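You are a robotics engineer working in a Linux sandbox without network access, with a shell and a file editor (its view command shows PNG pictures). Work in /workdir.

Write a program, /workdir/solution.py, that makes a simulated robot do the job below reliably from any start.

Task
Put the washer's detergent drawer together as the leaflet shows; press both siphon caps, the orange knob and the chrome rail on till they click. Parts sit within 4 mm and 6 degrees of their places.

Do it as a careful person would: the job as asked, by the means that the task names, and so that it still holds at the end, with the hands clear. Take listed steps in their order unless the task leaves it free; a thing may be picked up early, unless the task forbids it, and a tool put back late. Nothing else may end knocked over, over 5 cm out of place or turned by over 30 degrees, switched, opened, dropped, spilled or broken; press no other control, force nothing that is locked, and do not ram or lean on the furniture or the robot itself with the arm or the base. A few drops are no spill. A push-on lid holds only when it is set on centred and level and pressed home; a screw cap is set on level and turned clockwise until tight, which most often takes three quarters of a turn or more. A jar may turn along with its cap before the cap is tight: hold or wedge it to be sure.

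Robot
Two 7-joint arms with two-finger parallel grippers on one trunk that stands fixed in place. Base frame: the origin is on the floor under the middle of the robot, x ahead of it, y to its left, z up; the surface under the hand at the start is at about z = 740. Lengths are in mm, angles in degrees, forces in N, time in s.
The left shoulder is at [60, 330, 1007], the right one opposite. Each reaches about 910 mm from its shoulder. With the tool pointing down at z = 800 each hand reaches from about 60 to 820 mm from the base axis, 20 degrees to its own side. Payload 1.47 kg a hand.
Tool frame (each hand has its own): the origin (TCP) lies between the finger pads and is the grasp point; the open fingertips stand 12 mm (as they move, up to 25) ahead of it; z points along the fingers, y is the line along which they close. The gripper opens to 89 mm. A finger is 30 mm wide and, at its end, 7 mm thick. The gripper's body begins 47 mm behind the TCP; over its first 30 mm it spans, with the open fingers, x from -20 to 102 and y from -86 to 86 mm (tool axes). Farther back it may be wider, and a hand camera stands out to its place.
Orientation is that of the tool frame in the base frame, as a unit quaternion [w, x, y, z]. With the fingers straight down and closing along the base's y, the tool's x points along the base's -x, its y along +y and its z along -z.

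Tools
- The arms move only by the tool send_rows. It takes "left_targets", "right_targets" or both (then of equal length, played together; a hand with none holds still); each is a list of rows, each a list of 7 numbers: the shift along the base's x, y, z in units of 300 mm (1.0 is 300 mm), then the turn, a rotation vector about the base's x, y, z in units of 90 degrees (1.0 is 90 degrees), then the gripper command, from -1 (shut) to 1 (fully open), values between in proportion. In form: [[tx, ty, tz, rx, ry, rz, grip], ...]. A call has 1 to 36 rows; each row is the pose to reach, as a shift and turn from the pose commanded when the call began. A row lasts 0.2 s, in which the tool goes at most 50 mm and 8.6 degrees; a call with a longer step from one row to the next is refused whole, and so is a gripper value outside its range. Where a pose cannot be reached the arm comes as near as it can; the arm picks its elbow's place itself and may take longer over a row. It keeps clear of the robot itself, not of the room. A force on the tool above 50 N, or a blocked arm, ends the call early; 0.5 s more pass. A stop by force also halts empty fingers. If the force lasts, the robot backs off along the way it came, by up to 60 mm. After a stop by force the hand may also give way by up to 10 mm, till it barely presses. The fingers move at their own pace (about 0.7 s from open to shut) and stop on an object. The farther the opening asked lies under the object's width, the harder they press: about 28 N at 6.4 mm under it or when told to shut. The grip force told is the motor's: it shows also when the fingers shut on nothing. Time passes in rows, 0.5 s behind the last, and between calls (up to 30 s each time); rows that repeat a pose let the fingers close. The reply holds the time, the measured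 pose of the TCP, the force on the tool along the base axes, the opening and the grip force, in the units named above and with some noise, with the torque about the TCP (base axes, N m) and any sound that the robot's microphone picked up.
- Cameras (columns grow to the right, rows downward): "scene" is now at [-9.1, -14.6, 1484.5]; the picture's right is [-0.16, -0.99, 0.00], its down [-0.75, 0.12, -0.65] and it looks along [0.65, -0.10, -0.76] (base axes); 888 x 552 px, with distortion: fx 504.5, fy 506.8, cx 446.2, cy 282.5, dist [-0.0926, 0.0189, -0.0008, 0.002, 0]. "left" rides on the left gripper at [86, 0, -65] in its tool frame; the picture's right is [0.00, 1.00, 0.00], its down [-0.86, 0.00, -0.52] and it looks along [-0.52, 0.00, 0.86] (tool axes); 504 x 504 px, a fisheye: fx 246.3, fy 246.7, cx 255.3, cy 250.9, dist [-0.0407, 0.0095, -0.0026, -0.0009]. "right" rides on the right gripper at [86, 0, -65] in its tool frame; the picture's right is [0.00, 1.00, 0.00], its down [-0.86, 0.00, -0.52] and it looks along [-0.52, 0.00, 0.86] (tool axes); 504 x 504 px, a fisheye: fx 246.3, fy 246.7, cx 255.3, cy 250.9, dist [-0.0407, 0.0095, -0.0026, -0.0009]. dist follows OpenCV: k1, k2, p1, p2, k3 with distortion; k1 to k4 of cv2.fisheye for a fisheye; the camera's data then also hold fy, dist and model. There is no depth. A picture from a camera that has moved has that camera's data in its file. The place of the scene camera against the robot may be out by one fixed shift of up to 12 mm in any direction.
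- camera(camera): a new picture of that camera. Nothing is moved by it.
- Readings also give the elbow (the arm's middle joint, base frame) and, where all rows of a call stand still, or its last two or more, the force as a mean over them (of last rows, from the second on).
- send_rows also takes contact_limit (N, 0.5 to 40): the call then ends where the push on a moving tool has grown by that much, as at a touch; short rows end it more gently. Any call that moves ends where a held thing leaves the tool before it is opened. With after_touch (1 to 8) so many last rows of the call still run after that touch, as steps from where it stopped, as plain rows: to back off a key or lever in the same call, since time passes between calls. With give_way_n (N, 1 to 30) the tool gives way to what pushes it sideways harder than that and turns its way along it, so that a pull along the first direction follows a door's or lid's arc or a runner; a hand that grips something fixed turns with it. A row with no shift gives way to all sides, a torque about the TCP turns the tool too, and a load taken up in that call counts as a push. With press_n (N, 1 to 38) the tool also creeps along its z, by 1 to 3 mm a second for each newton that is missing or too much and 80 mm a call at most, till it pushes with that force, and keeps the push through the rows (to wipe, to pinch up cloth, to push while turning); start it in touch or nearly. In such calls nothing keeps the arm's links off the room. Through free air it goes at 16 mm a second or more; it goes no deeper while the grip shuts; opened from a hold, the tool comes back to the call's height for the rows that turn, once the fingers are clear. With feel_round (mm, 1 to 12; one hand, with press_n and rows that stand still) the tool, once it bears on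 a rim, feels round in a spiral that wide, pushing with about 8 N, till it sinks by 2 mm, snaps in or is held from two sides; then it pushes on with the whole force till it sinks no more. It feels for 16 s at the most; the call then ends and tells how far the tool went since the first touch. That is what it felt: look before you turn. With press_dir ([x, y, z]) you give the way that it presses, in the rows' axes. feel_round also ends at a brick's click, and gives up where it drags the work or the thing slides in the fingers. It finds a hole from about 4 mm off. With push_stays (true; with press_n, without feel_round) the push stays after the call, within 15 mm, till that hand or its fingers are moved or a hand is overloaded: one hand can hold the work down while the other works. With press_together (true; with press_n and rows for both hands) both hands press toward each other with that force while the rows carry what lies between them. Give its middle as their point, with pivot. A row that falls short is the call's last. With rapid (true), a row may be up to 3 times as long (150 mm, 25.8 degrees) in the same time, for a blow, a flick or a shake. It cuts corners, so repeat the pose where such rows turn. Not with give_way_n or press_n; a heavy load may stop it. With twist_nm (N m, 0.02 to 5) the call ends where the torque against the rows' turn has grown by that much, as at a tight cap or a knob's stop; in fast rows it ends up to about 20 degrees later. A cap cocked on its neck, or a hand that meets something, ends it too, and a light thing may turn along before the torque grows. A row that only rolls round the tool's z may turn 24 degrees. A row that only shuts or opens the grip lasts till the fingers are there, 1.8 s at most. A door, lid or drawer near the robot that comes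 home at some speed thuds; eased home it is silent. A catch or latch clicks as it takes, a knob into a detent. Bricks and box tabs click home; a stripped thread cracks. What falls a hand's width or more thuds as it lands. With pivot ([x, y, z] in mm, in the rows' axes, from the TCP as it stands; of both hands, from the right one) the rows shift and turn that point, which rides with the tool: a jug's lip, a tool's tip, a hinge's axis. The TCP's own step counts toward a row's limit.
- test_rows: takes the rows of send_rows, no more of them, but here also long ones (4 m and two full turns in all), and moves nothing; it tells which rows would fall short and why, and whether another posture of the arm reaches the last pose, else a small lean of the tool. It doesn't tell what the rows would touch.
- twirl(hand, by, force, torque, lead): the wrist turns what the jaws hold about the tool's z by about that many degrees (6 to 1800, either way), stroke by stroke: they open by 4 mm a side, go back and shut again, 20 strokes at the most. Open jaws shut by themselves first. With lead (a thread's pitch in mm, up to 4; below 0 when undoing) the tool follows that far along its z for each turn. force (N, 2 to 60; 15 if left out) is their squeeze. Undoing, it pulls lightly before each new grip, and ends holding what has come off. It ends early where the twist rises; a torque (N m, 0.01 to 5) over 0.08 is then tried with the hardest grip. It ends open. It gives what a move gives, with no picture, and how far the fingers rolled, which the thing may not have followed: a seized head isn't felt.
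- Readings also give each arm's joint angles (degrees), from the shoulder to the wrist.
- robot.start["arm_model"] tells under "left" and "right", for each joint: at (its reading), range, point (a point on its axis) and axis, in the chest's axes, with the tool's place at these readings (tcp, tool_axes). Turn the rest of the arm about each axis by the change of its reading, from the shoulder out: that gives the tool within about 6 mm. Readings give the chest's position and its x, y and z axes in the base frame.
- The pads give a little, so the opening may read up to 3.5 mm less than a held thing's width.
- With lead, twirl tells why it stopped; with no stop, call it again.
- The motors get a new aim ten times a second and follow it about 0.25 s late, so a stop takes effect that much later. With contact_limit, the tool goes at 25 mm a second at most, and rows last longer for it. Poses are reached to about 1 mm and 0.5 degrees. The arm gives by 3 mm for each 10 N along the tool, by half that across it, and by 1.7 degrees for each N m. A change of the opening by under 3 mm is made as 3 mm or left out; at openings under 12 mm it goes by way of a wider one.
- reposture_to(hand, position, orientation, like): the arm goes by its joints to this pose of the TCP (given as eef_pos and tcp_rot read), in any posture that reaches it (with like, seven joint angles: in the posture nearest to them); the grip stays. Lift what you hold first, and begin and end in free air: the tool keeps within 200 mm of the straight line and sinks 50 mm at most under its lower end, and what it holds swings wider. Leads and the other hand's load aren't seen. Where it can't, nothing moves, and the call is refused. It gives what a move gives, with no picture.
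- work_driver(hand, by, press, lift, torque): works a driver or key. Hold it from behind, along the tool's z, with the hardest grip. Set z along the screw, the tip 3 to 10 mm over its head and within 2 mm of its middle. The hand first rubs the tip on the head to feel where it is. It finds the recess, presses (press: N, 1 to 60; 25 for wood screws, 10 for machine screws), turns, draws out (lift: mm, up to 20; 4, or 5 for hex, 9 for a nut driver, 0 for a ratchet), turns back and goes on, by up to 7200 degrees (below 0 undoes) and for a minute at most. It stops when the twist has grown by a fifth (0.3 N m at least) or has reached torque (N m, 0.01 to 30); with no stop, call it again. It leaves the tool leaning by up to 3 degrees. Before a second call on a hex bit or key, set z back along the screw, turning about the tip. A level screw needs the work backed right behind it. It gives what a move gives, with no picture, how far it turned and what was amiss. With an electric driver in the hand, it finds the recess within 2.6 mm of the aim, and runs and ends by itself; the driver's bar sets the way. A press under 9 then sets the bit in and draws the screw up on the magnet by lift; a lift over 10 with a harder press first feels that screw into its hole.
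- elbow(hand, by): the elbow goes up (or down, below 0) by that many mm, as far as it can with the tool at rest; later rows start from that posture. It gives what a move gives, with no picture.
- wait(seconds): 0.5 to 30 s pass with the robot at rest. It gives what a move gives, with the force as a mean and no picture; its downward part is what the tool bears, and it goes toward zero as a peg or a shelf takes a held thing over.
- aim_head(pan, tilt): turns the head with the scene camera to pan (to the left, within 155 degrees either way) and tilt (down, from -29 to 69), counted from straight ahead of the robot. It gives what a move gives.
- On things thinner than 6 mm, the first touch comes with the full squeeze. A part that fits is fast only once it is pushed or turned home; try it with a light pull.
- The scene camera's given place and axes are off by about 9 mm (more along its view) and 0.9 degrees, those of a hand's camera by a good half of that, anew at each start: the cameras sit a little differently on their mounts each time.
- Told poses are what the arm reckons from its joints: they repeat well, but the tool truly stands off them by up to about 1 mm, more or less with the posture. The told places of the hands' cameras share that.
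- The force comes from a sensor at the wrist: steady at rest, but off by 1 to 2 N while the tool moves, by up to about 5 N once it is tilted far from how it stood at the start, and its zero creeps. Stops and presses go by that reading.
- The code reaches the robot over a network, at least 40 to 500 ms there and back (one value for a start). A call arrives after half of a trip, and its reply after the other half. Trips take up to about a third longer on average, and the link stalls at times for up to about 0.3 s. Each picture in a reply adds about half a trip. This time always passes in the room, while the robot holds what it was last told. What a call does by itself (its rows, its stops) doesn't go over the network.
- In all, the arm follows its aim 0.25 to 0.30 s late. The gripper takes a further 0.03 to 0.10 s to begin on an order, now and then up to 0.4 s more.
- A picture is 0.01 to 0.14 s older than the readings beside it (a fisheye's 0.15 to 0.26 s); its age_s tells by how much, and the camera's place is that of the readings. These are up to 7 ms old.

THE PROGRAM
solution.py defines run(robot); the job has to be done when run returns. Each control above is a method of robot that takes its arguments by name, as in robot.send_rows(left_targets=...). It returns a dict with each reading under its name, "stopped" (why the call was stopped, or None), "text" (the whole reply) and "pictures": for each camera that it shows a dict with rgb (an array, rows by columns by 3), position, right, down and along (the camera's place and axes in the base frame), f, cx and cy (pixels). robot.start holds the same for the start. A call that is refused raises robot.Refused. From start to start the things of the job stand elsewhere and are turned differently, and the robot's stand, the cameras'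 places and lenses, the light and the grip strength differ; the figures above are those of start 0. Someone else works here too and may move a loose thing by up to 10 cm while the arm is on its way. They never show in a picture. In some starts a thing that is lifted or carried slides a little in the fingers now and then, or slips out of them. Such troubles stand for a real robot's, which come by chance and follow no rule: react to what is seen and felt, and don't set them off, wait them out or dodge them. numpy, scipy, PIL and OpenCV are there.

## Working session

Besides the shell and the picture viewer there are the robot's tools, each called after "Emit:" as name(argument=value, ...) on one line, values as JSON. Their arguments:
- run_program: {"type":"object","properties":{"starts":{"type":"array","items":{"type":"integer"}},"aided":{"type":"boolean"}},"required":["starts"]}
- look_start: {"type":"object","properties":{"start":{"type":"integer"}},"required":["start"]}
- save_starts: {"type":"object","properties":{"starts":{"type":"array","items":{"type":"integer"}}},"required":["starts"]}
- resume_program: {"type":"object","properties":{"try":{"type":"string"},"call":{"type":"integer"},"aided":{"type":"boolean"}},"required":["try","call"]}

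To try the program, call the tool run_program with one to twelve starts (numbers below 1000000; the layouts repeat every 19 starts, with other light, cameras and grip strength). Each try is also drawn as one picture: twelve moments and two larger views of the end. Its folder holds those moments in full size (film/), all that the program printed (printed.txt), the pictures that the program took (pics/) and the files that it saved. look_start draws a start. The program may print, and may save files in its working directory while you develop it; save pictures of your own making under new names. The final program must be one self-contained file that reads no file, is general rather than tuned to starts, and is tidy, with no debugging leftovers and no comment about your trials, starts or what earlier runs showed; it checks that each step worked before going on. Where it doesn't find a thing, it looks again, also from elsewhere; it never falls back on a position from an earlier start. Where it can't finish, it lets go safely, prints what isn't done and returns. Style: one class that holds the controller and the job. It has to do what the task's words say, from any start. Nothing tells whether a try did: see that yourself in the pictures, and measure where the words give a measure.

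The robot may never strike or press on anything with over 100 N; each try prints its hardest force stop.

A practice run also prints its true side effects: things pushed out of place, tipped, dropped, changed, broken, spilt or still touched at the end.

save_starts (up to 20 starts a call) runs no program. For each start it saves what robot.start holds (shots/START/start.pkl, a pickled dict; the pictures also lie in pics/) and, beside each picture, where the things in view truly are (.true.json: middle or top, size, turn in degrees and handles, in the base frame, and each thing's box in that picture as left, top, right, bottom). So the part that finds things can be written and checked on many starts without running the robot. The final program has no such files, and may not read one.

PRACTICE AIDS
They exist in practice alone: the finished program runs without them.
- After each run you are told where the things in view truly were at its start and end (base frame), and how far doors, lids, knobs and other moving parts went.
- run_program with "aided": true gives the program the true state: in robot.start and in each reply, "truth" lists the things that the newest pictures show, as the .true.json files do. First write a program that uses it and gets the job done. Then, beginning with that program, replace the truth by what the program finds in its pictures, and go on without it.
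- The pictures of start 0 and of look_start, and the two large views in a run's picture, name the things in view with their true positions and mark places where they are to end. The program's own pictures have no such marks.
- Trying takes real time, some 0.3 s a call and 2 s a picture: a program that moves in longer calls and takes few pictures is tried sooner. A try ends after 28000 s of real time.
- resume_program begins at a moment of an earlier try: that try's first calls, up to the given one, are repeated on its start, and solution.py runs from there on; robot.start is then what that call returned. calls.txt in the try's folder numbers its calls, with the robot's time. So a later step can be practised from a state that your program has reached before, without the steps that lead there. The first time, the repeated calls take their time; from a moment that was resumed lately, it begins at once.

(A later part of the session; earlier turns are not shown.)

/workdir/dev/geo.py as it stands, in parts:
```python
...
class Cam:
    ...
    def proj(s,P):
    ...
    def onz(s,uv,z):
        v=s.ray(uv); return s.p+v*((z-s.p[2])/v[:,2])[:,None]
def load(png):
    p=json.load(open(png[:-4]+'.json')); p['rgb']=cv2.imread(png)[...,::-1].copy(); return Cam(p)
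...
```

View /tmp/a.png

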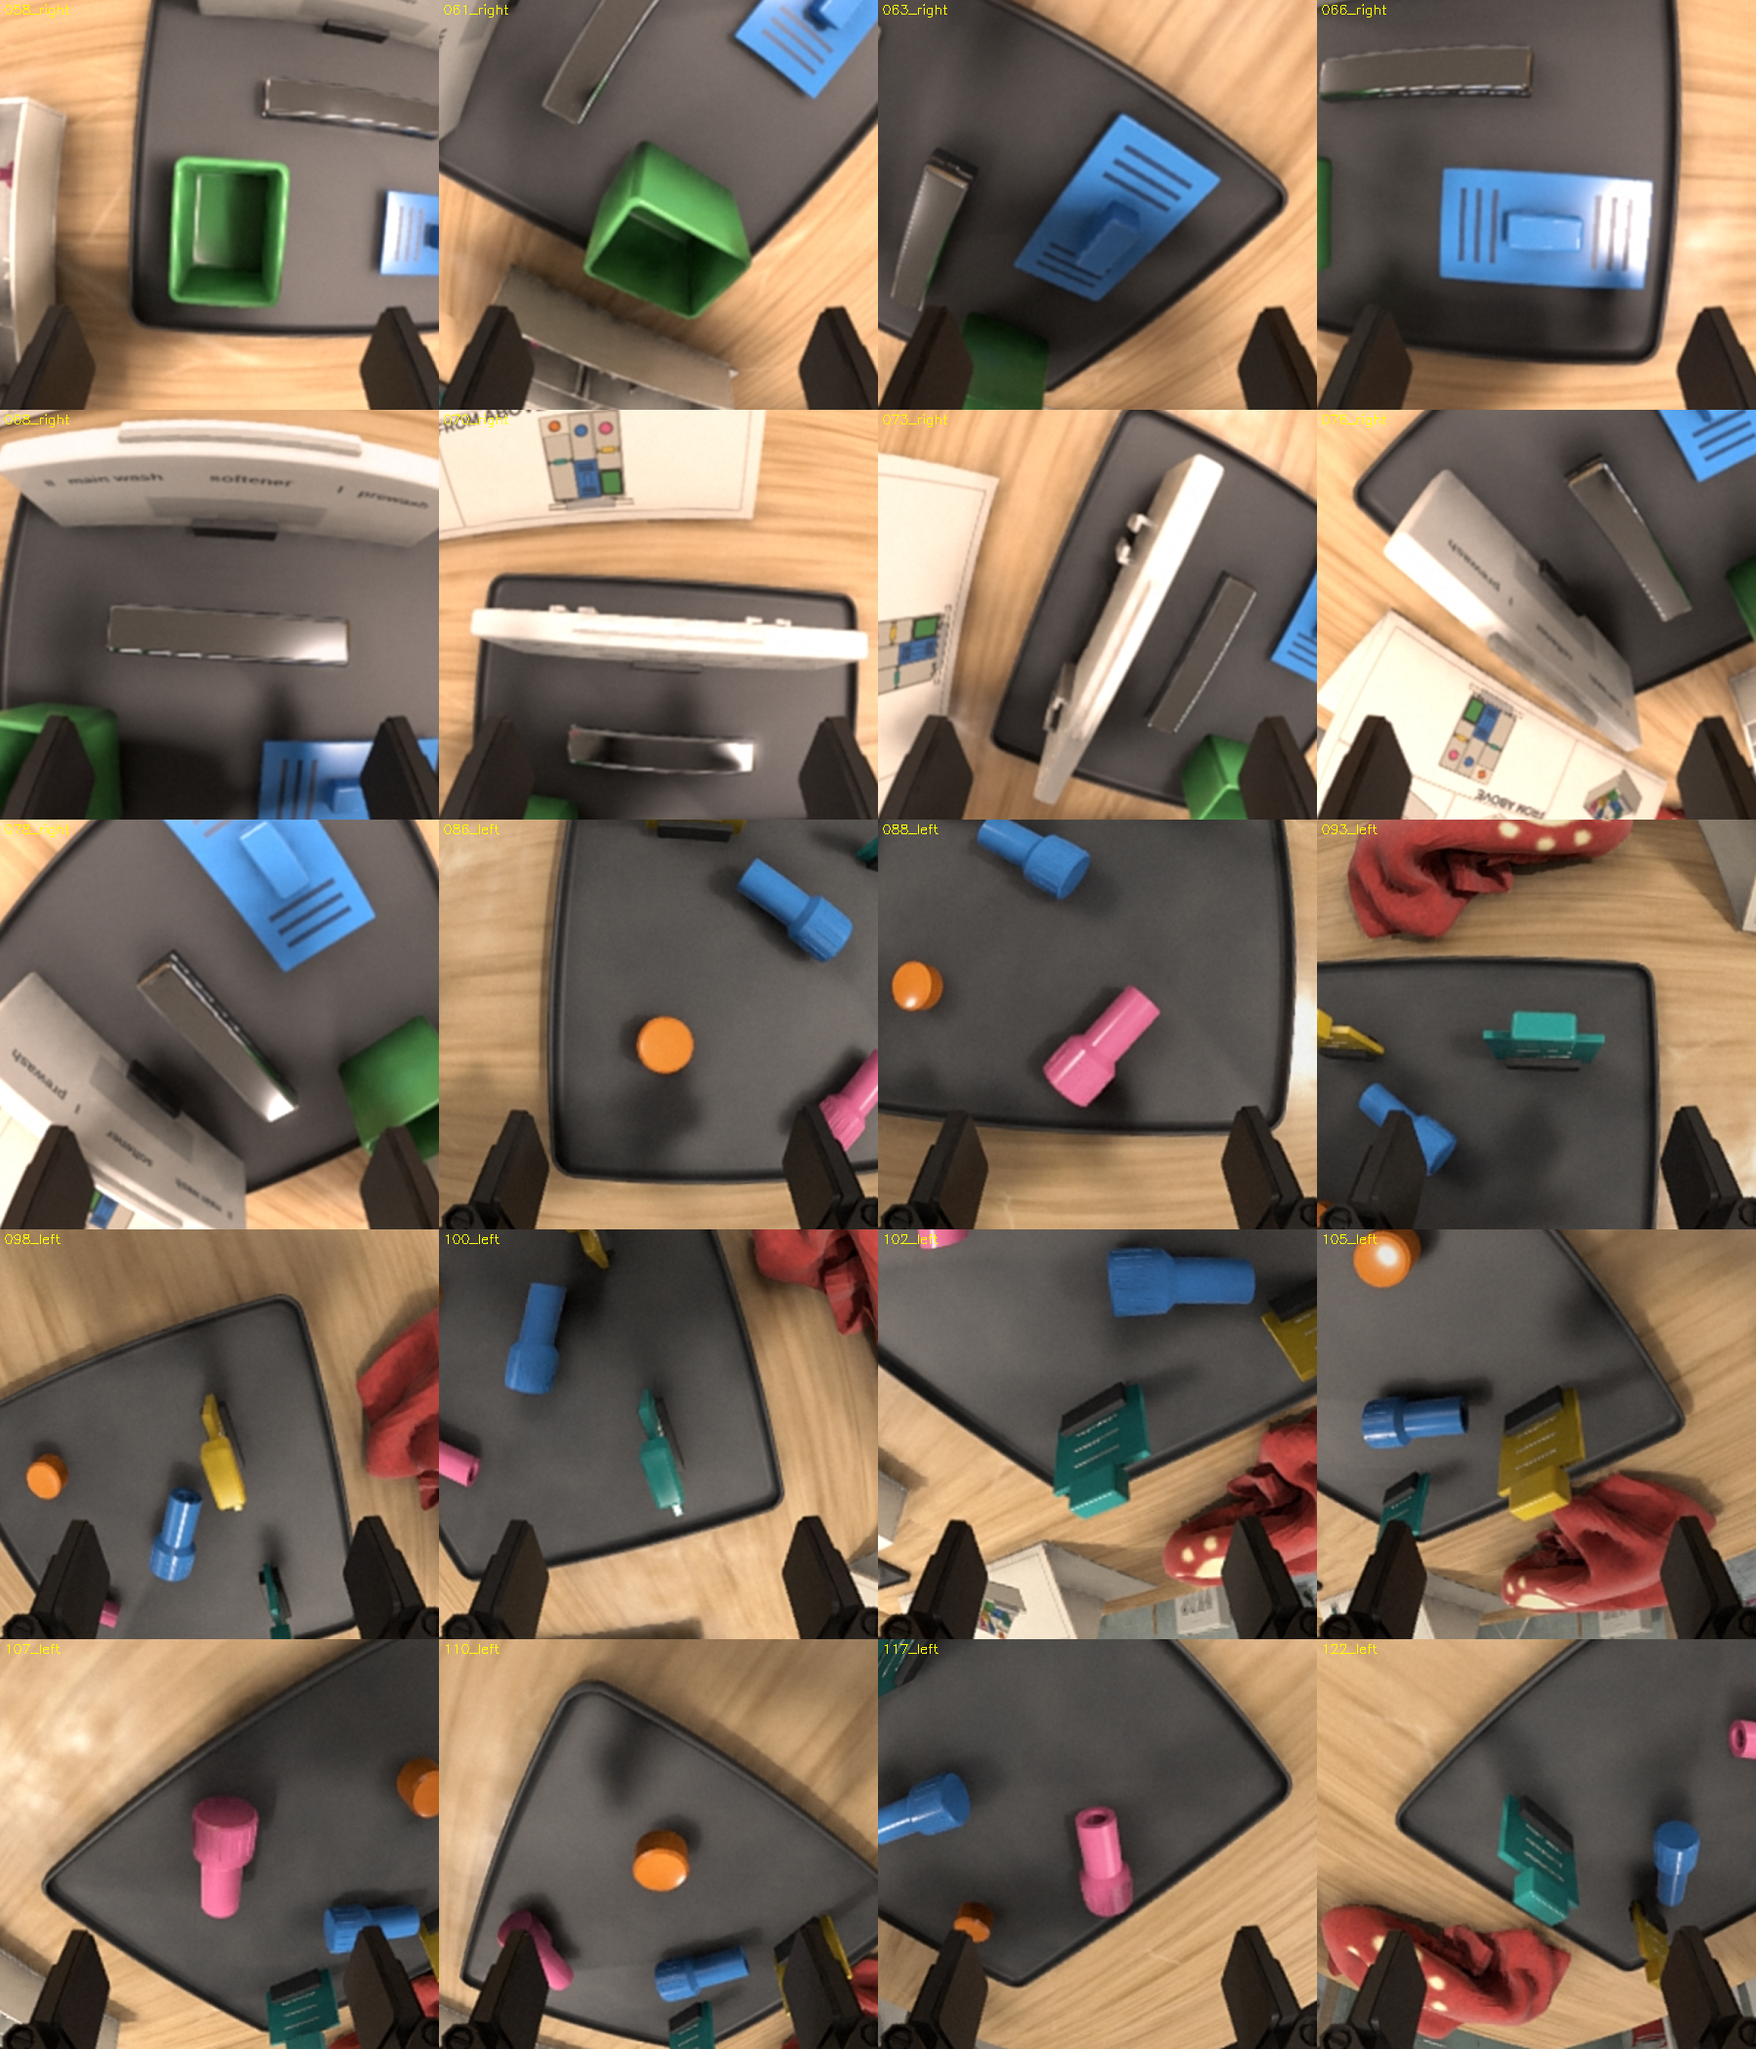

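```bash
cd /workdir/dev; cat > ba.py <<'E'
from geo import *
import glob,copy,sys
from scipy.optimize import least_squares
def fix(c,d):
    n=copy.copy(c); n.p=c.p+c.R.T@d[:3]; n.R=Rot.from_rotvec(np.radians(d[3:6])).as_matrix()@c.R
    if len(d)>7:
        n.K=c.K.copy(); n.K[0,0]+=d[7]; n.K[1,1]+=d[7]; n.K[0,2]+=d[8]; n.K[1,2]+=d[9]
    return n
X0,Y0,NX,NY=230,-600,720,1200
GX,GY=np.meshgrid(np.arange(NX)+X0,np.arange(NY)+Y0,indexing='ij')
def rect(c,z,blocks):
    P=np.dstack([GX,GY,np.full(GX.shape,z)]); uv=c.proj(P).astype(np.float32)
    im=cv2.remap(c.rgb,uv[...,0],uv[...,1],cv2.INTER_CUBIC).astype(np.float32)+1
    d=np.linalg.norm(P-c.p,axis=2); h=c.p[2]-z
    m=(np.hypot(uv[...,0]-255,uv[...,1]-251)<235)&(uv[...,1]<400)&(d<420)&(h/d>.55)
    s=cv2.GaussianBlur(im,(0,0),1.5); rb=np.log(s[...,0]/s[...,2]); rg=np.log(s[...,0]/s[...,1])
    m&=(rb>.3)&(rb<1.1)&(rg>.08)&(rg<.45)&(s[...,0]>70)
    g=np.log(im.mean(2)); g=cv2.GaussianBlur(g,(0,0),1)-cv2.GaussianBlur(g,(0,0),5)
    m=cv2.erode(m.astype(np.uint8),np.ones((15,15)))
    return np.clip(g*1500*m+128,0,255).astype(np.uint8),m
def calib(cams,full=False,iters=4,verbose=True):
    d=np.zeros(10 if full else 7)
    for it in range(iters):
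        cs=[fix(c,d) for c in cams]; rs=[rect(c,740+d[6],None) for c in cs]; M=[]
        ins=[cv2.erode(r[1],np.ones((31,31))) for r in rs]
        for i in range(len(cs)):
            gx=cv2.Sobel(rs[i][0],cv2.CV_32F,1,0)/8;gy=cv2.Sobel(rs[i][0],cv2.CV_32F,0,1)/8
            T=[cv2.blur(v,(31,31)) for v in (gx*gx,gx*gy,gy*gy)]
            for j in range(i+1,len(cs)):
                a,b=np.nonzero((ins[i]&ins[j])[::20,::20]); 
                if len(a)<5: continue
                p=np.c_[b,a].astype(np.float32)*20
                q,st,er=cv2.calcOpticalFlowPyrLK(rs[i][0],rs[j][0],p,None,winSize=(31,31),maxLevel=2 if it<2 else 0)
                ok=(st[:,0]>0)&(np.linalg.norm(q-p,axis=1)<(15 if it<2 else 3)); p,q=p[ok],q[ok]
                if not len(p): continue
                W=[]
                for x,y in p.astype(int):
                    w,v=np.linalg.eigh([[T[2][y,x],T[1][y,x]],[T[1][y,x],T[0][y,x]]]); W.append(np.diag(np.sqrt(np.clip(w/w[1],0,1)))@v.T)
                f=lambda p:np.c_[p[:,1]+X0,p[:,0]+Y0,np.full(len(p),740+d[6])]
                M.append((i,j,cs[i].proj(f(p)),cs[j].proj(f(q)),np.array(W)))
        def res(d):
            cs=[fix(c,d) for c in cams]
            return np.concatenate([np.einsum('nij,nj->ni',W,(cs[i].onz(a,740+d[6])-cs[j].onz(b,740+d[6]))[:,:2]).ravel() for i,j,a,b,W in M])
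        s=least_squares(res,d,loss='cauchy',f_scale=1. if it<2 else .3,max_nfev=15); d=s.x
        if verbose: print(len(s.fun),np.round(d,2),np.percentile(abs(s.fun),[50,90]).round(2))
    return d
if __name__=='__main__':
    np.set_printoptions(suppress=True)
    out={}
    for h in ('right','left'):
        cams=[load(f) for f in sorted(glob.glob(f'{sys.argv[1]}/pics/*_{h}.png'))]
        if h=='right': cams=cams[:22]
        out[h]=calib(cams).tolist(); calib(cams,True)
    json.dump(out,open(sys.argv[1]+'/cal.json','w'))
E
time python3 ba.py ../runs/005_start9
```

```text
22984 [ 1.18 -2.11  8.03 -0.1   0.37  0.13 -0.06] [0.16 0.54]
21432 [ 1.21 -2.15  8.02 -0.09  0.37  0.12 -0.06] [0.16 0.53]
20850 [ 1.24 -2.14  7.97 -0.09  0.38  0.11 -0.03] [0.15 0.47]
20888 [ 1.23 -2.14  7.97 -0.09  0.38  0.11 -0.03] [0.15 0.47]
22984 [ 1.2  -2.07  8.04 -0.08  0.34  0.13 -0.05 -0.01  0.11  0.12] [0.16 0.54]
21444 [ 1.25 -2.13  7.91 -0.07  0.32  0.12 -0.06  0.07  0.23  0.11] [0.17 0.53]
20888 [ 1.25 -2.08  7.86 -0.05  0.36  0.1  -0.02  0.07  0.08  0.21] [0.15 0.47]
20908 [ 1.25 -2.08  7.85 -0.05  0.36  0.1  -0.02  0.07  0.09  0.2 ] [0.15 0.47]
3022 [  0.12  -0.57 -10.13   0.09  -0.56  -0.74  -0.92] [0.24 0.83]
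3706 [  0.05  -0.66 -10.27   0.12  -0.57  -0.73  -0.93] [0.24 0.69]
3524 [  0.16  -0.75 -10.34   0.16  -0.55  -0.74  -0.87] [0.21 0.59]
3540 [  0.17  -0.74 -10.33   0.16  -0.54  -0.74  -0.87] [0.2 0.6]
3022 [ -0.08  -0.49 -10.61   0.14  -0.3   -0.73  -0.95   0.37  -1.17   0.27] [0.23 0.83]
3712 [ -0.12  -0.6  -10.59   0.18  -0.33  -0.72  -0.98   0.26  -1.09   0.27] [0.23 0.69]
3536 [ -0.13  -0.65 -10.88   0.23  -0.28  -0.73  -0.89   0.4   -1.22   0.29] [0.19 0.61]
3524 [ -0.12  -0.66 -10.88   0.23  -0.29  -0.73  -0.89   0.4   -1.16   0.28] [0.19 0.6 ]
real	1m43.690s
user	2m16.097s
sys	0m4.997s
```

```bash
cd /workdir/dev; cat > orth.py <<'E'
from ba import *
def cams(run,h,ids=None):
    d=np.array(json.load(open(f'{run}/cal.json'))[h])
    fs=sorted(glob.glob(f'{run}/pics/*_{h}.png'))
    return {int(f.split('/')[-1][:3]):fix(load(f),d) for f in fs if ids is None or int(f.split('/')[-1][:3]) in ids}
def frame(x,y,yaw,z=740):
    R=Rot.from_euler('z',yaw,degrees=True).as_matrix(); return lambda P:np.asarray(P,float)@R.T+[x,y,z]
def ortho(cs,F,axes,w,ur,vr,s=5,grid=10,gain=1):
    "axes e.g. 'xy'; w = third coordinate"
    U,V=np.meshgrid(np.arange(ur[0],ur[1],1/s)+.5/s,np.arange(vr[1],vr[0],-1/s)-.5/s)
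    P=np.full(U.shape+(3,),float(w)); P[...,'xyz'.index(axes[0])]=U; P[...,'xyz'.index(axes[1])]=V
    ims=[]
    for c in cs:
        uv=c.proj(F(P)).astype(np.float32); ims.append(cv2.remap(c.rgb[...,::-1],uv[...,0],uv[...,1],cv2.INTER_CUBIC))
    im=np.mean(ims,0); im=(255*(im/255)**gain).astype(np.uint8)
    o=im.copy()
    for u in range(int(np.ceil(ur[0]/grid))*grid,int(ur[1])+1,grid):
        x=int(round((u-ur[0])*s)); cv2.line(o,(x,0),(x,o.shape[0]),(255,0,0),1); cv2.putText(im,str(u),(x-8,12),0,.38,(0,0,255),1); cv2.putText(o,str(u),(x-8,12),0,.38,(0,0,255),1)
    for v in range(int(np.ceil(vr[0]/grid))*grid,int(vr[1])+1,grid):
        y=int(round((vr[1]-v)*s)); cv2.line(o,(0,y),(o.shape[1],y),(255,0,0),1); cv2.putText(im,str(v),(0,y+4),0,.38,(0,0,255),1); cv2.putText(o,str(v),(0,y+4),0,.38,(0,0,255),1)
    return cv2.addWeighted(im,.75,o,.25,0)
def sheet(f,rows):
    rs=[]
    for r in rows:
        h=max(i.shape[0] for i in r); rs.append(np.hstack([cv2.copyMakeBorder(i,0,h-i.shape[0]+3,0,3,0) for i in r]))
    w=max(r.shape[1] for r in rs); cv2.imwrite(f,np.vstack([cv2.copyMakeBorder(r,0,0,0,w-r.shape[1],0) for r in rs]))
E
python3 -c "
from orth import *
C=cams('../runs/005_start9','right'); F=frame(577,-95,-96)
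sheet('/tmp/a.png',[[ortho([C[i] for i in (11,13,15,26,28)],F,'xy',58,(-90,90),(-115,115),6,gain=2)]])
"
```

```text
(no output)
```

View /tmp/a.png

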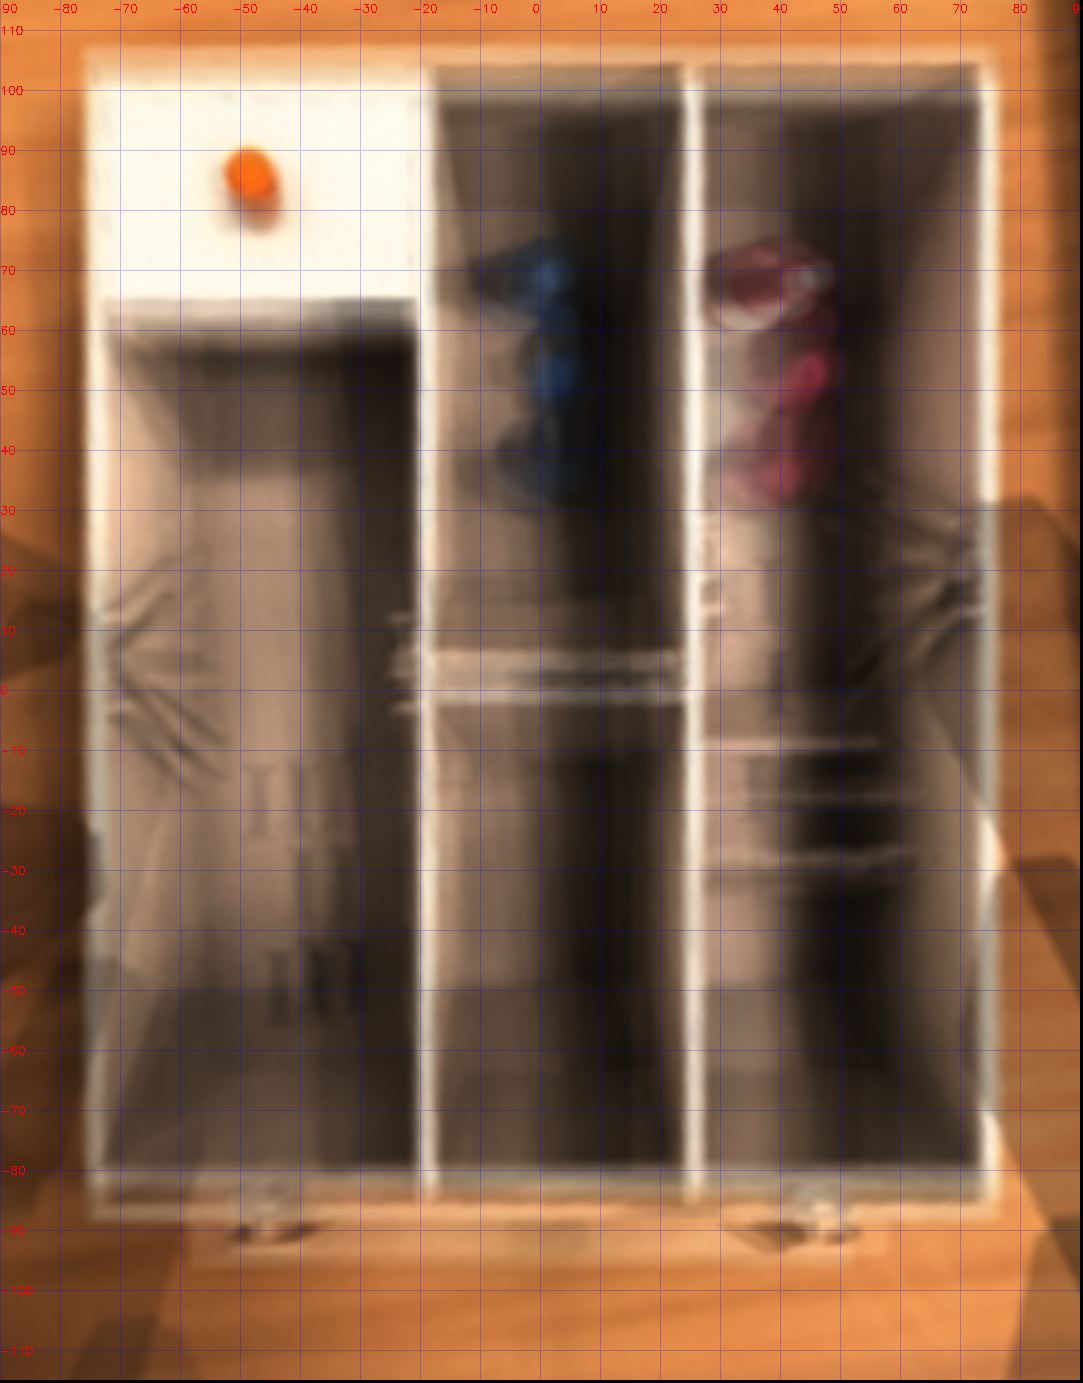

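```bash
cd /workdir/dev; python3 -c "
from orth import *
C=cams('../runs/005_start9','right'); F=frame(577,-95,-96)
sheet('/tmp/a.png',[[ortho([C[i] for i in (11,13,15,26,28)],F,'xy',50,(-90,90),(-115,115),6,gain=2)]])
"
```

```text
(no output)
```

View /tmp/a.png

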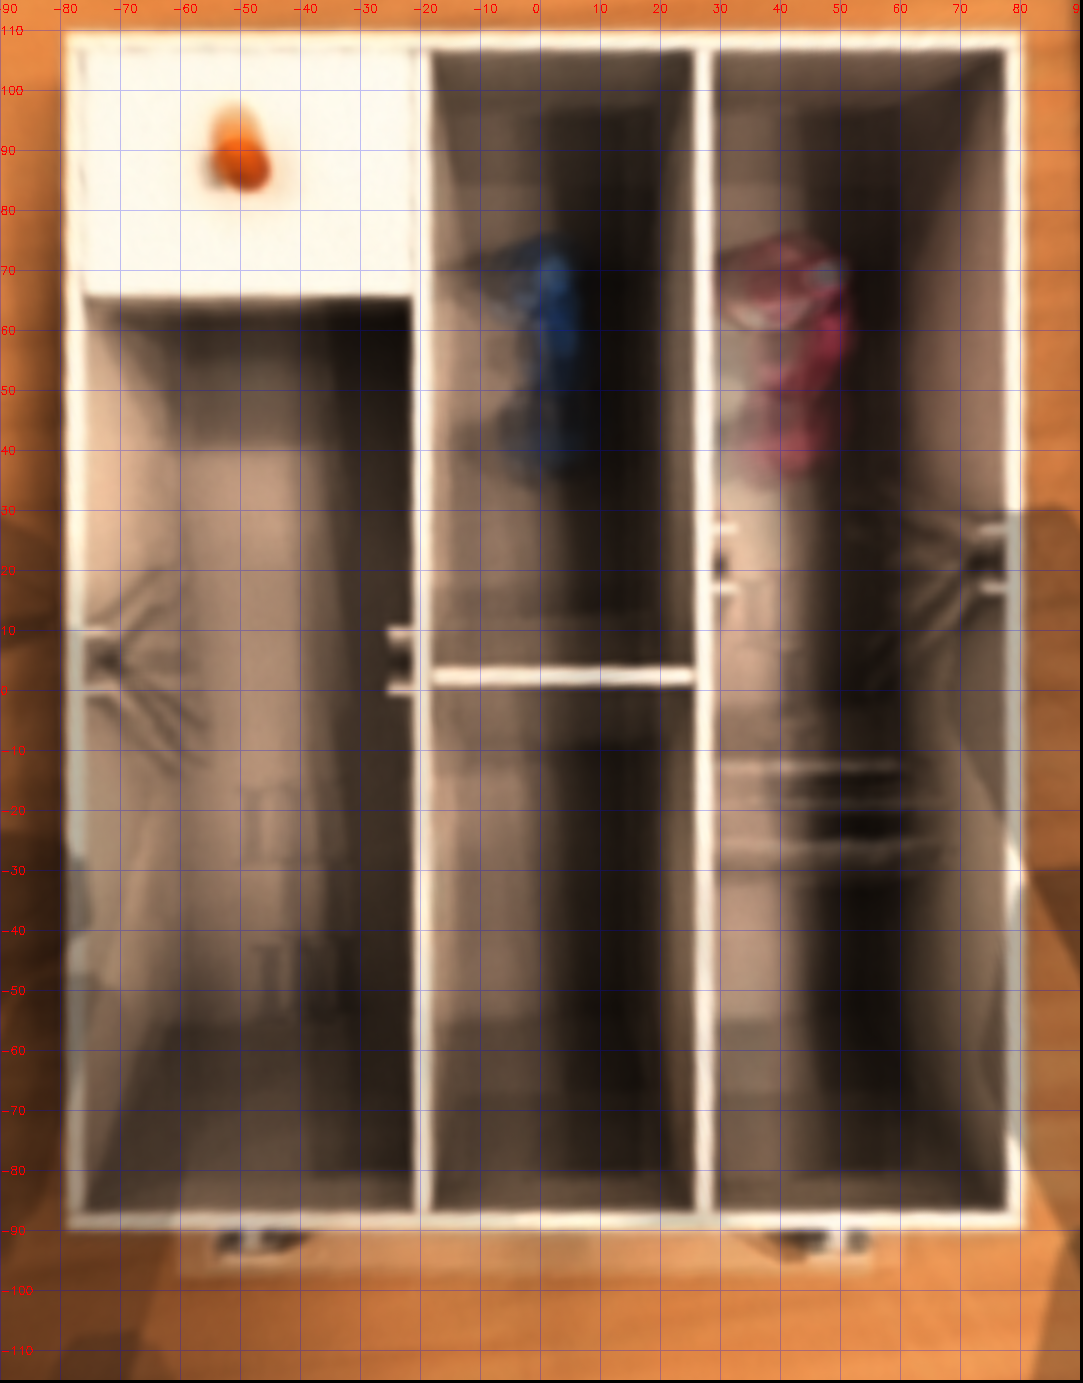

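```bash
cd /workdir/dev; python3 -c "
from orth import *
C=cams('../runs/005_start9','right'); F0=frame(577,-95,-96); o=F0([.7,9.8,0]); F=frame(o[0],o[1],-96); print(o)
g=lambda *a:[C[i] for i in a]
r1=[ortho(g(33),F,'xz',-105,(30,70),(-5,60),8,5),ortho(g(51),F,'xz',-105,(-70,-30),(-5,60),8,5),ortho(g(33),F,'xz',-106.5,(30,70),(-5,60),8,5),ortho(g(31,33,48,51,15),F,'xy',3,(40,85),(-125,-95),8,5),ortho(g(15,28),F,'xy',48,(30,70),(-115,-90),8,5)]
r2=[ortho(g(18),F,'xz',68,(-15,70),(-5,55),8,5),ortho(g(23),F,'yz',53,(50,90),(-5,55),8,5),ortho(g(23),F,'yz',74,(-5,30),(-5,55),8,5),ortho(g(18),F,'xz',78,(-65,-35),(40,70),8,5)]
r3=[ortho(g(11,13,15,26,21,23),F,'xy',z,(-15,70),(50,85),6,5) for z in (26,30,34)]
r4=[ortho(g(13,15,28,11),F,'xy',z,(20,85),(-45,-20),6,5) for z in (24,30,36)]+[ortho(g(11,13,15,26),F,'xy',58,(-62,-38),(65,90),8,5)]
sheet('/tmp/a.png',[r1,r2,r3,r4])
"
```

```text
[586.67314465 -96.72054427 740.        ]
```

View /tmp/a.png

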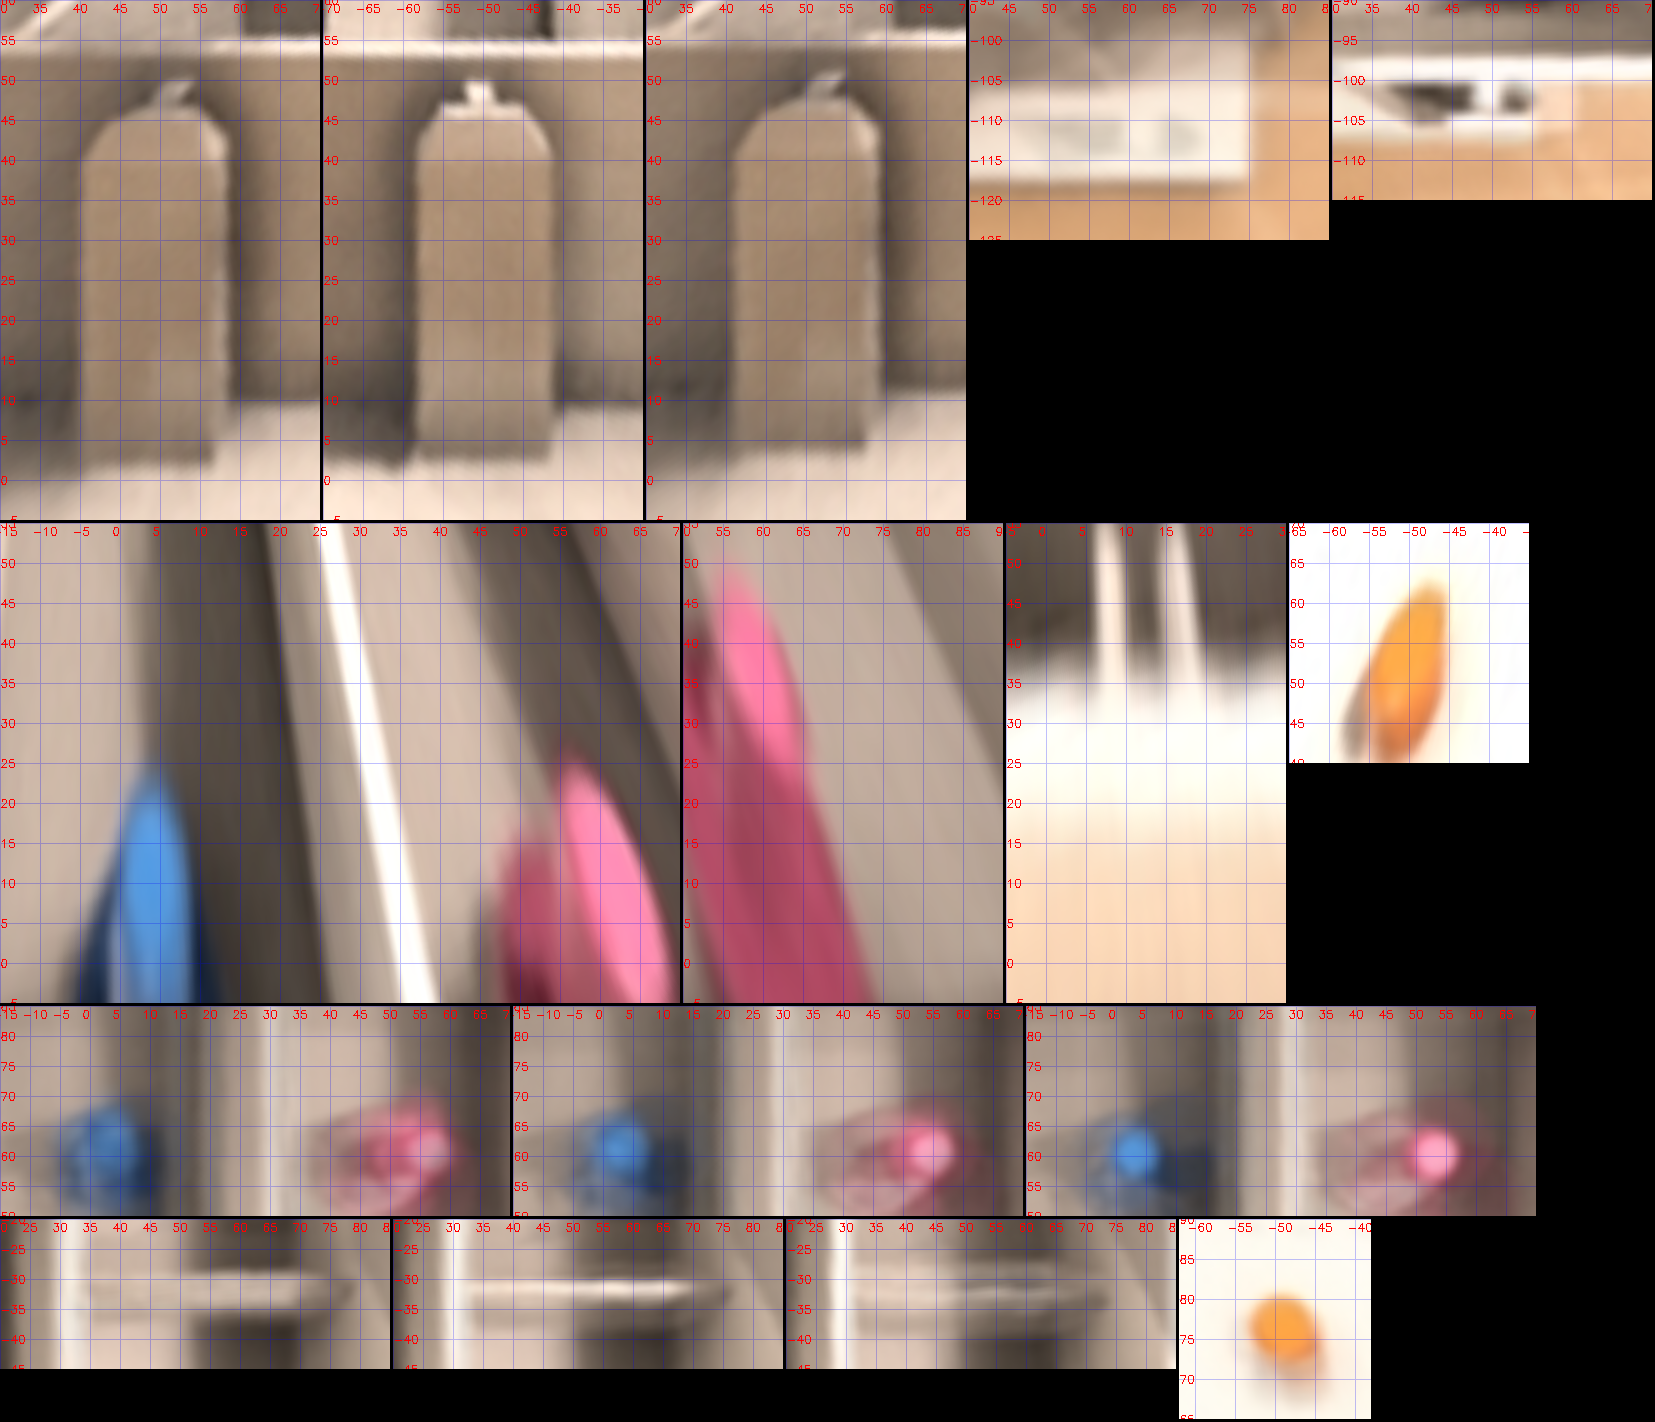

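```bash
cd /workdir/dev
python3 -c "
from orth import *
C=cams('../runs/005_start9','right'); g=lambda *a:[C[i] for i in a]
P=frame(740,-364,-93,744)
r1=[ortho(g(70,73,68,81),P,'xy',72,(-100,100),(-25,20),8,5,gain=3)]
r2=[ortho(g(70),P,'xy',46,(-100,100),(-5,20),8,5,gain=2)]
r3=[ortho(g(73),P,'xy',46,(30,70),(-5,20),8,5,gain=2),ortho(g(73),P,'xy',40,(30,70),(-5,20),8,5,gain=2),ortho(g(70),P,'xy',40,(30,70),(-5,20),8,5,gain=2),ortho(g(68,70,73,81),P,'xy',77,(-50,50),(-15,10),6,5,gain=4)]
r4=[ortho(g(76),P,'xz',-10.5,(-100,100),(-5,85),4,10),ortho(g(68,66,70,73),frame(676,-360,-93,744),'xy',15,(-62,62),(-20,20),6,5)]
Cv=frame(603,-421,-3,744)
r5=[ortho(g(63,66,78),Cv,'xy',z,(-30,30),(-50,50),5,5) for z in (8,10,25)]+[ortho(g(58),frame(611,-286,-93,744),'xy',58,(-30,30),(-40,40),6,5)]
sheet('/tmp/a.png',[r1,r2,r3,r4,r5])
"
```

```text
(no output)
```

View /tmp/a.png

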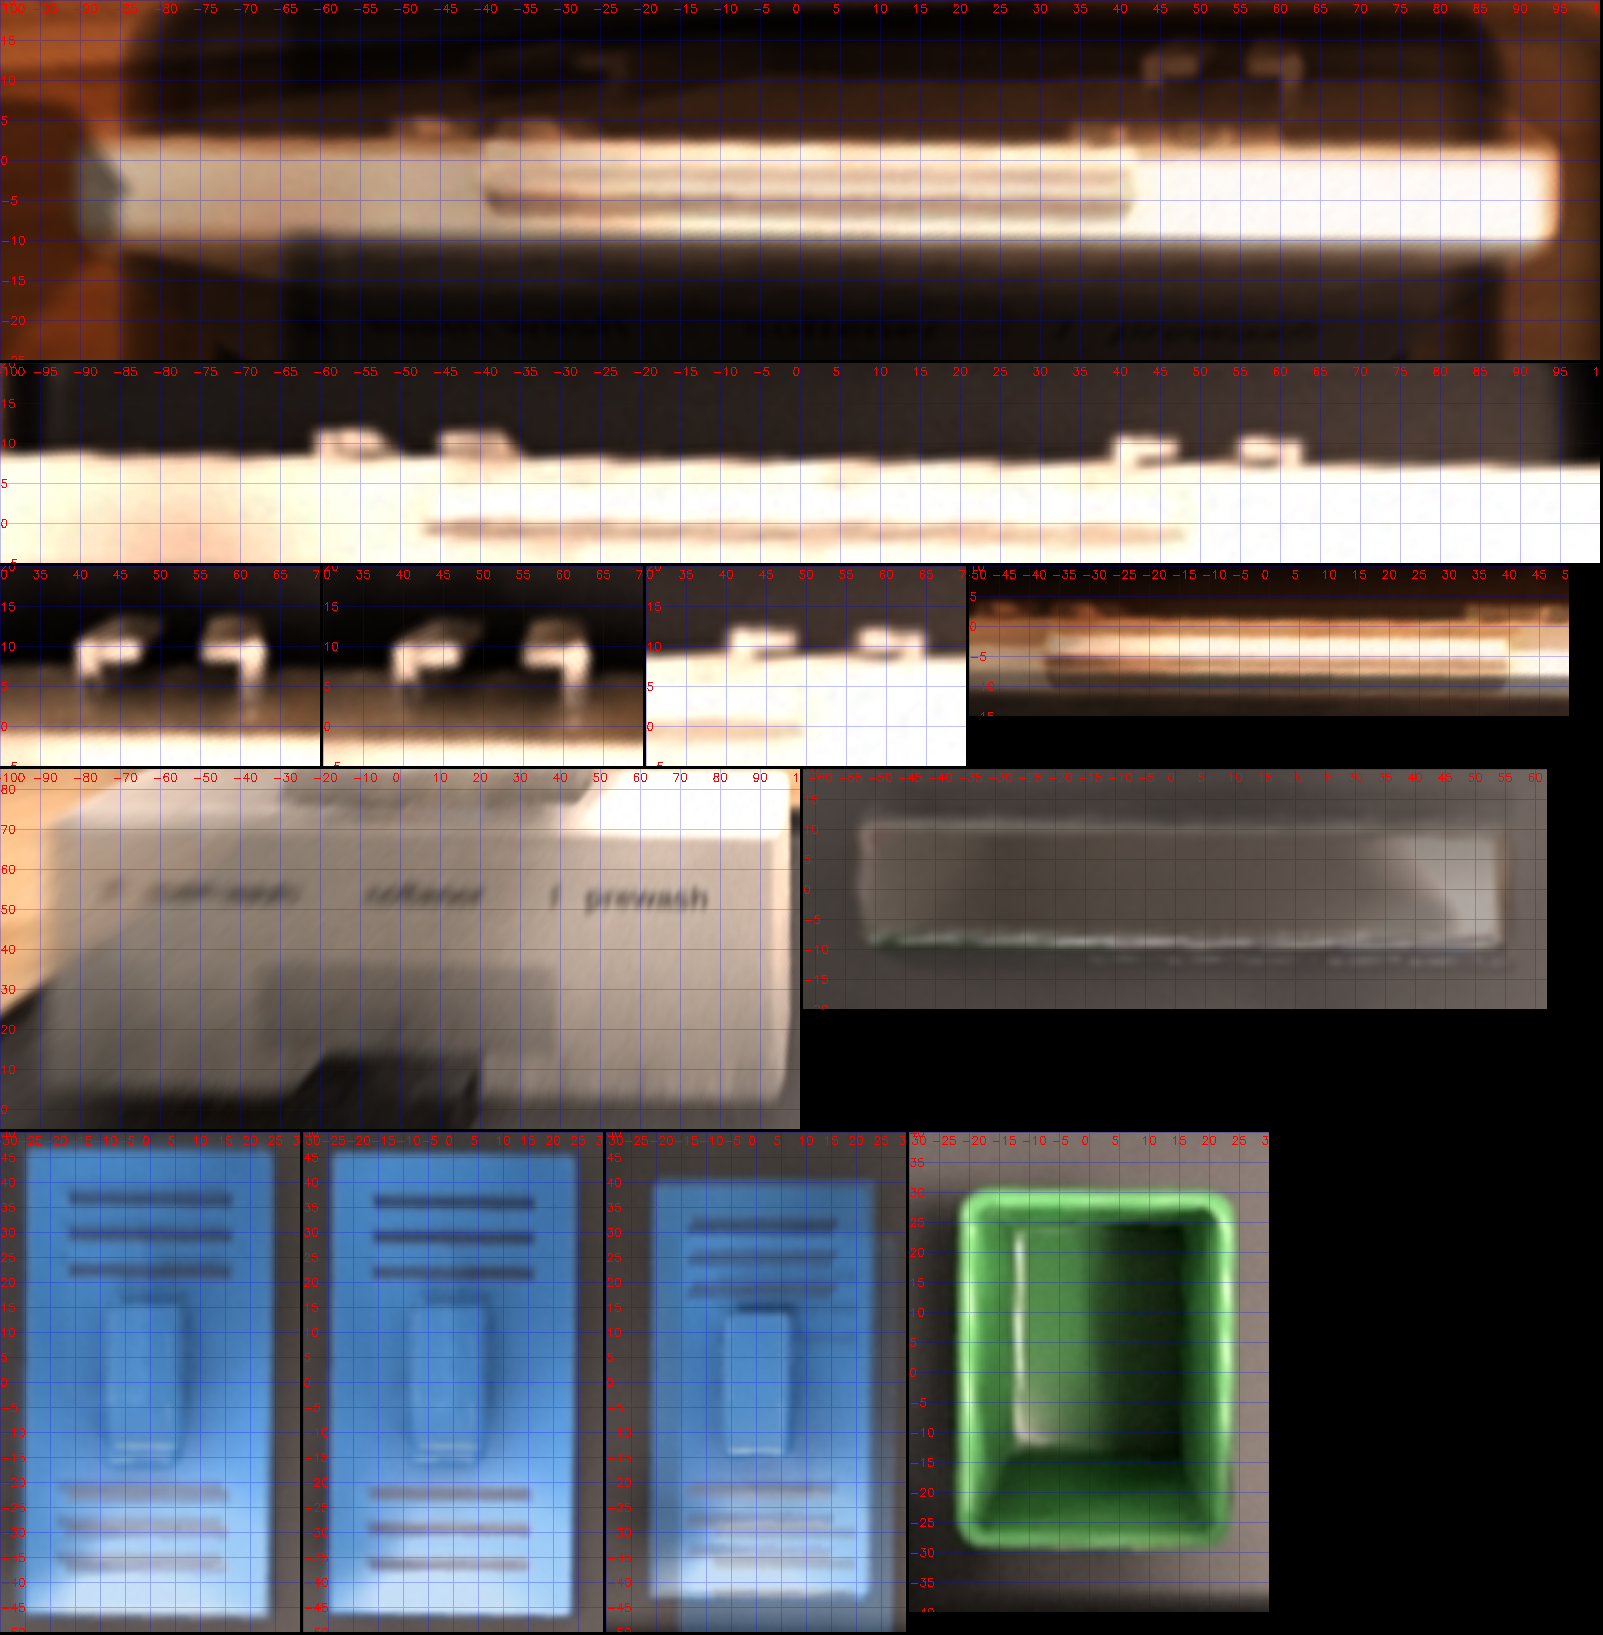

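```bash
cd /workdir/dev
python3 -c "
from geo import *
ims=[]
for s in range(19):
    c=load(f'../shots/{s}/pics/000_scene.png')
    X,Y=np.meshgrid(np.arange(1100,100,-4.),np.arange(700,-800,-4.),indexing='ij')
    uv=c.proj(np.dstack([X,Y,X*0+740])).astype(np.float32); im=cv2.remap(c.rgb[...,::-1],uv[...,0],uv[...,1],1)
    for x in (200,300,400,500): cv2.line(im,(0,(1100-x)//4),(400,(1100-x)//4),(255,0,0),1)
    cv2.line(im,(175,0),(175,300),(255,0,0),1); cv2.putText(im,str(s),(5,20),0,.7,(0,255,255),2)
    ims.append(im)
ims.append(im*0)
cv2.imwrite('/tmp/a.png',np.vstack([np.hstack(ims[k:k+5]) for k in range(0,20,5)]))
"
```

```text
(no output)
```

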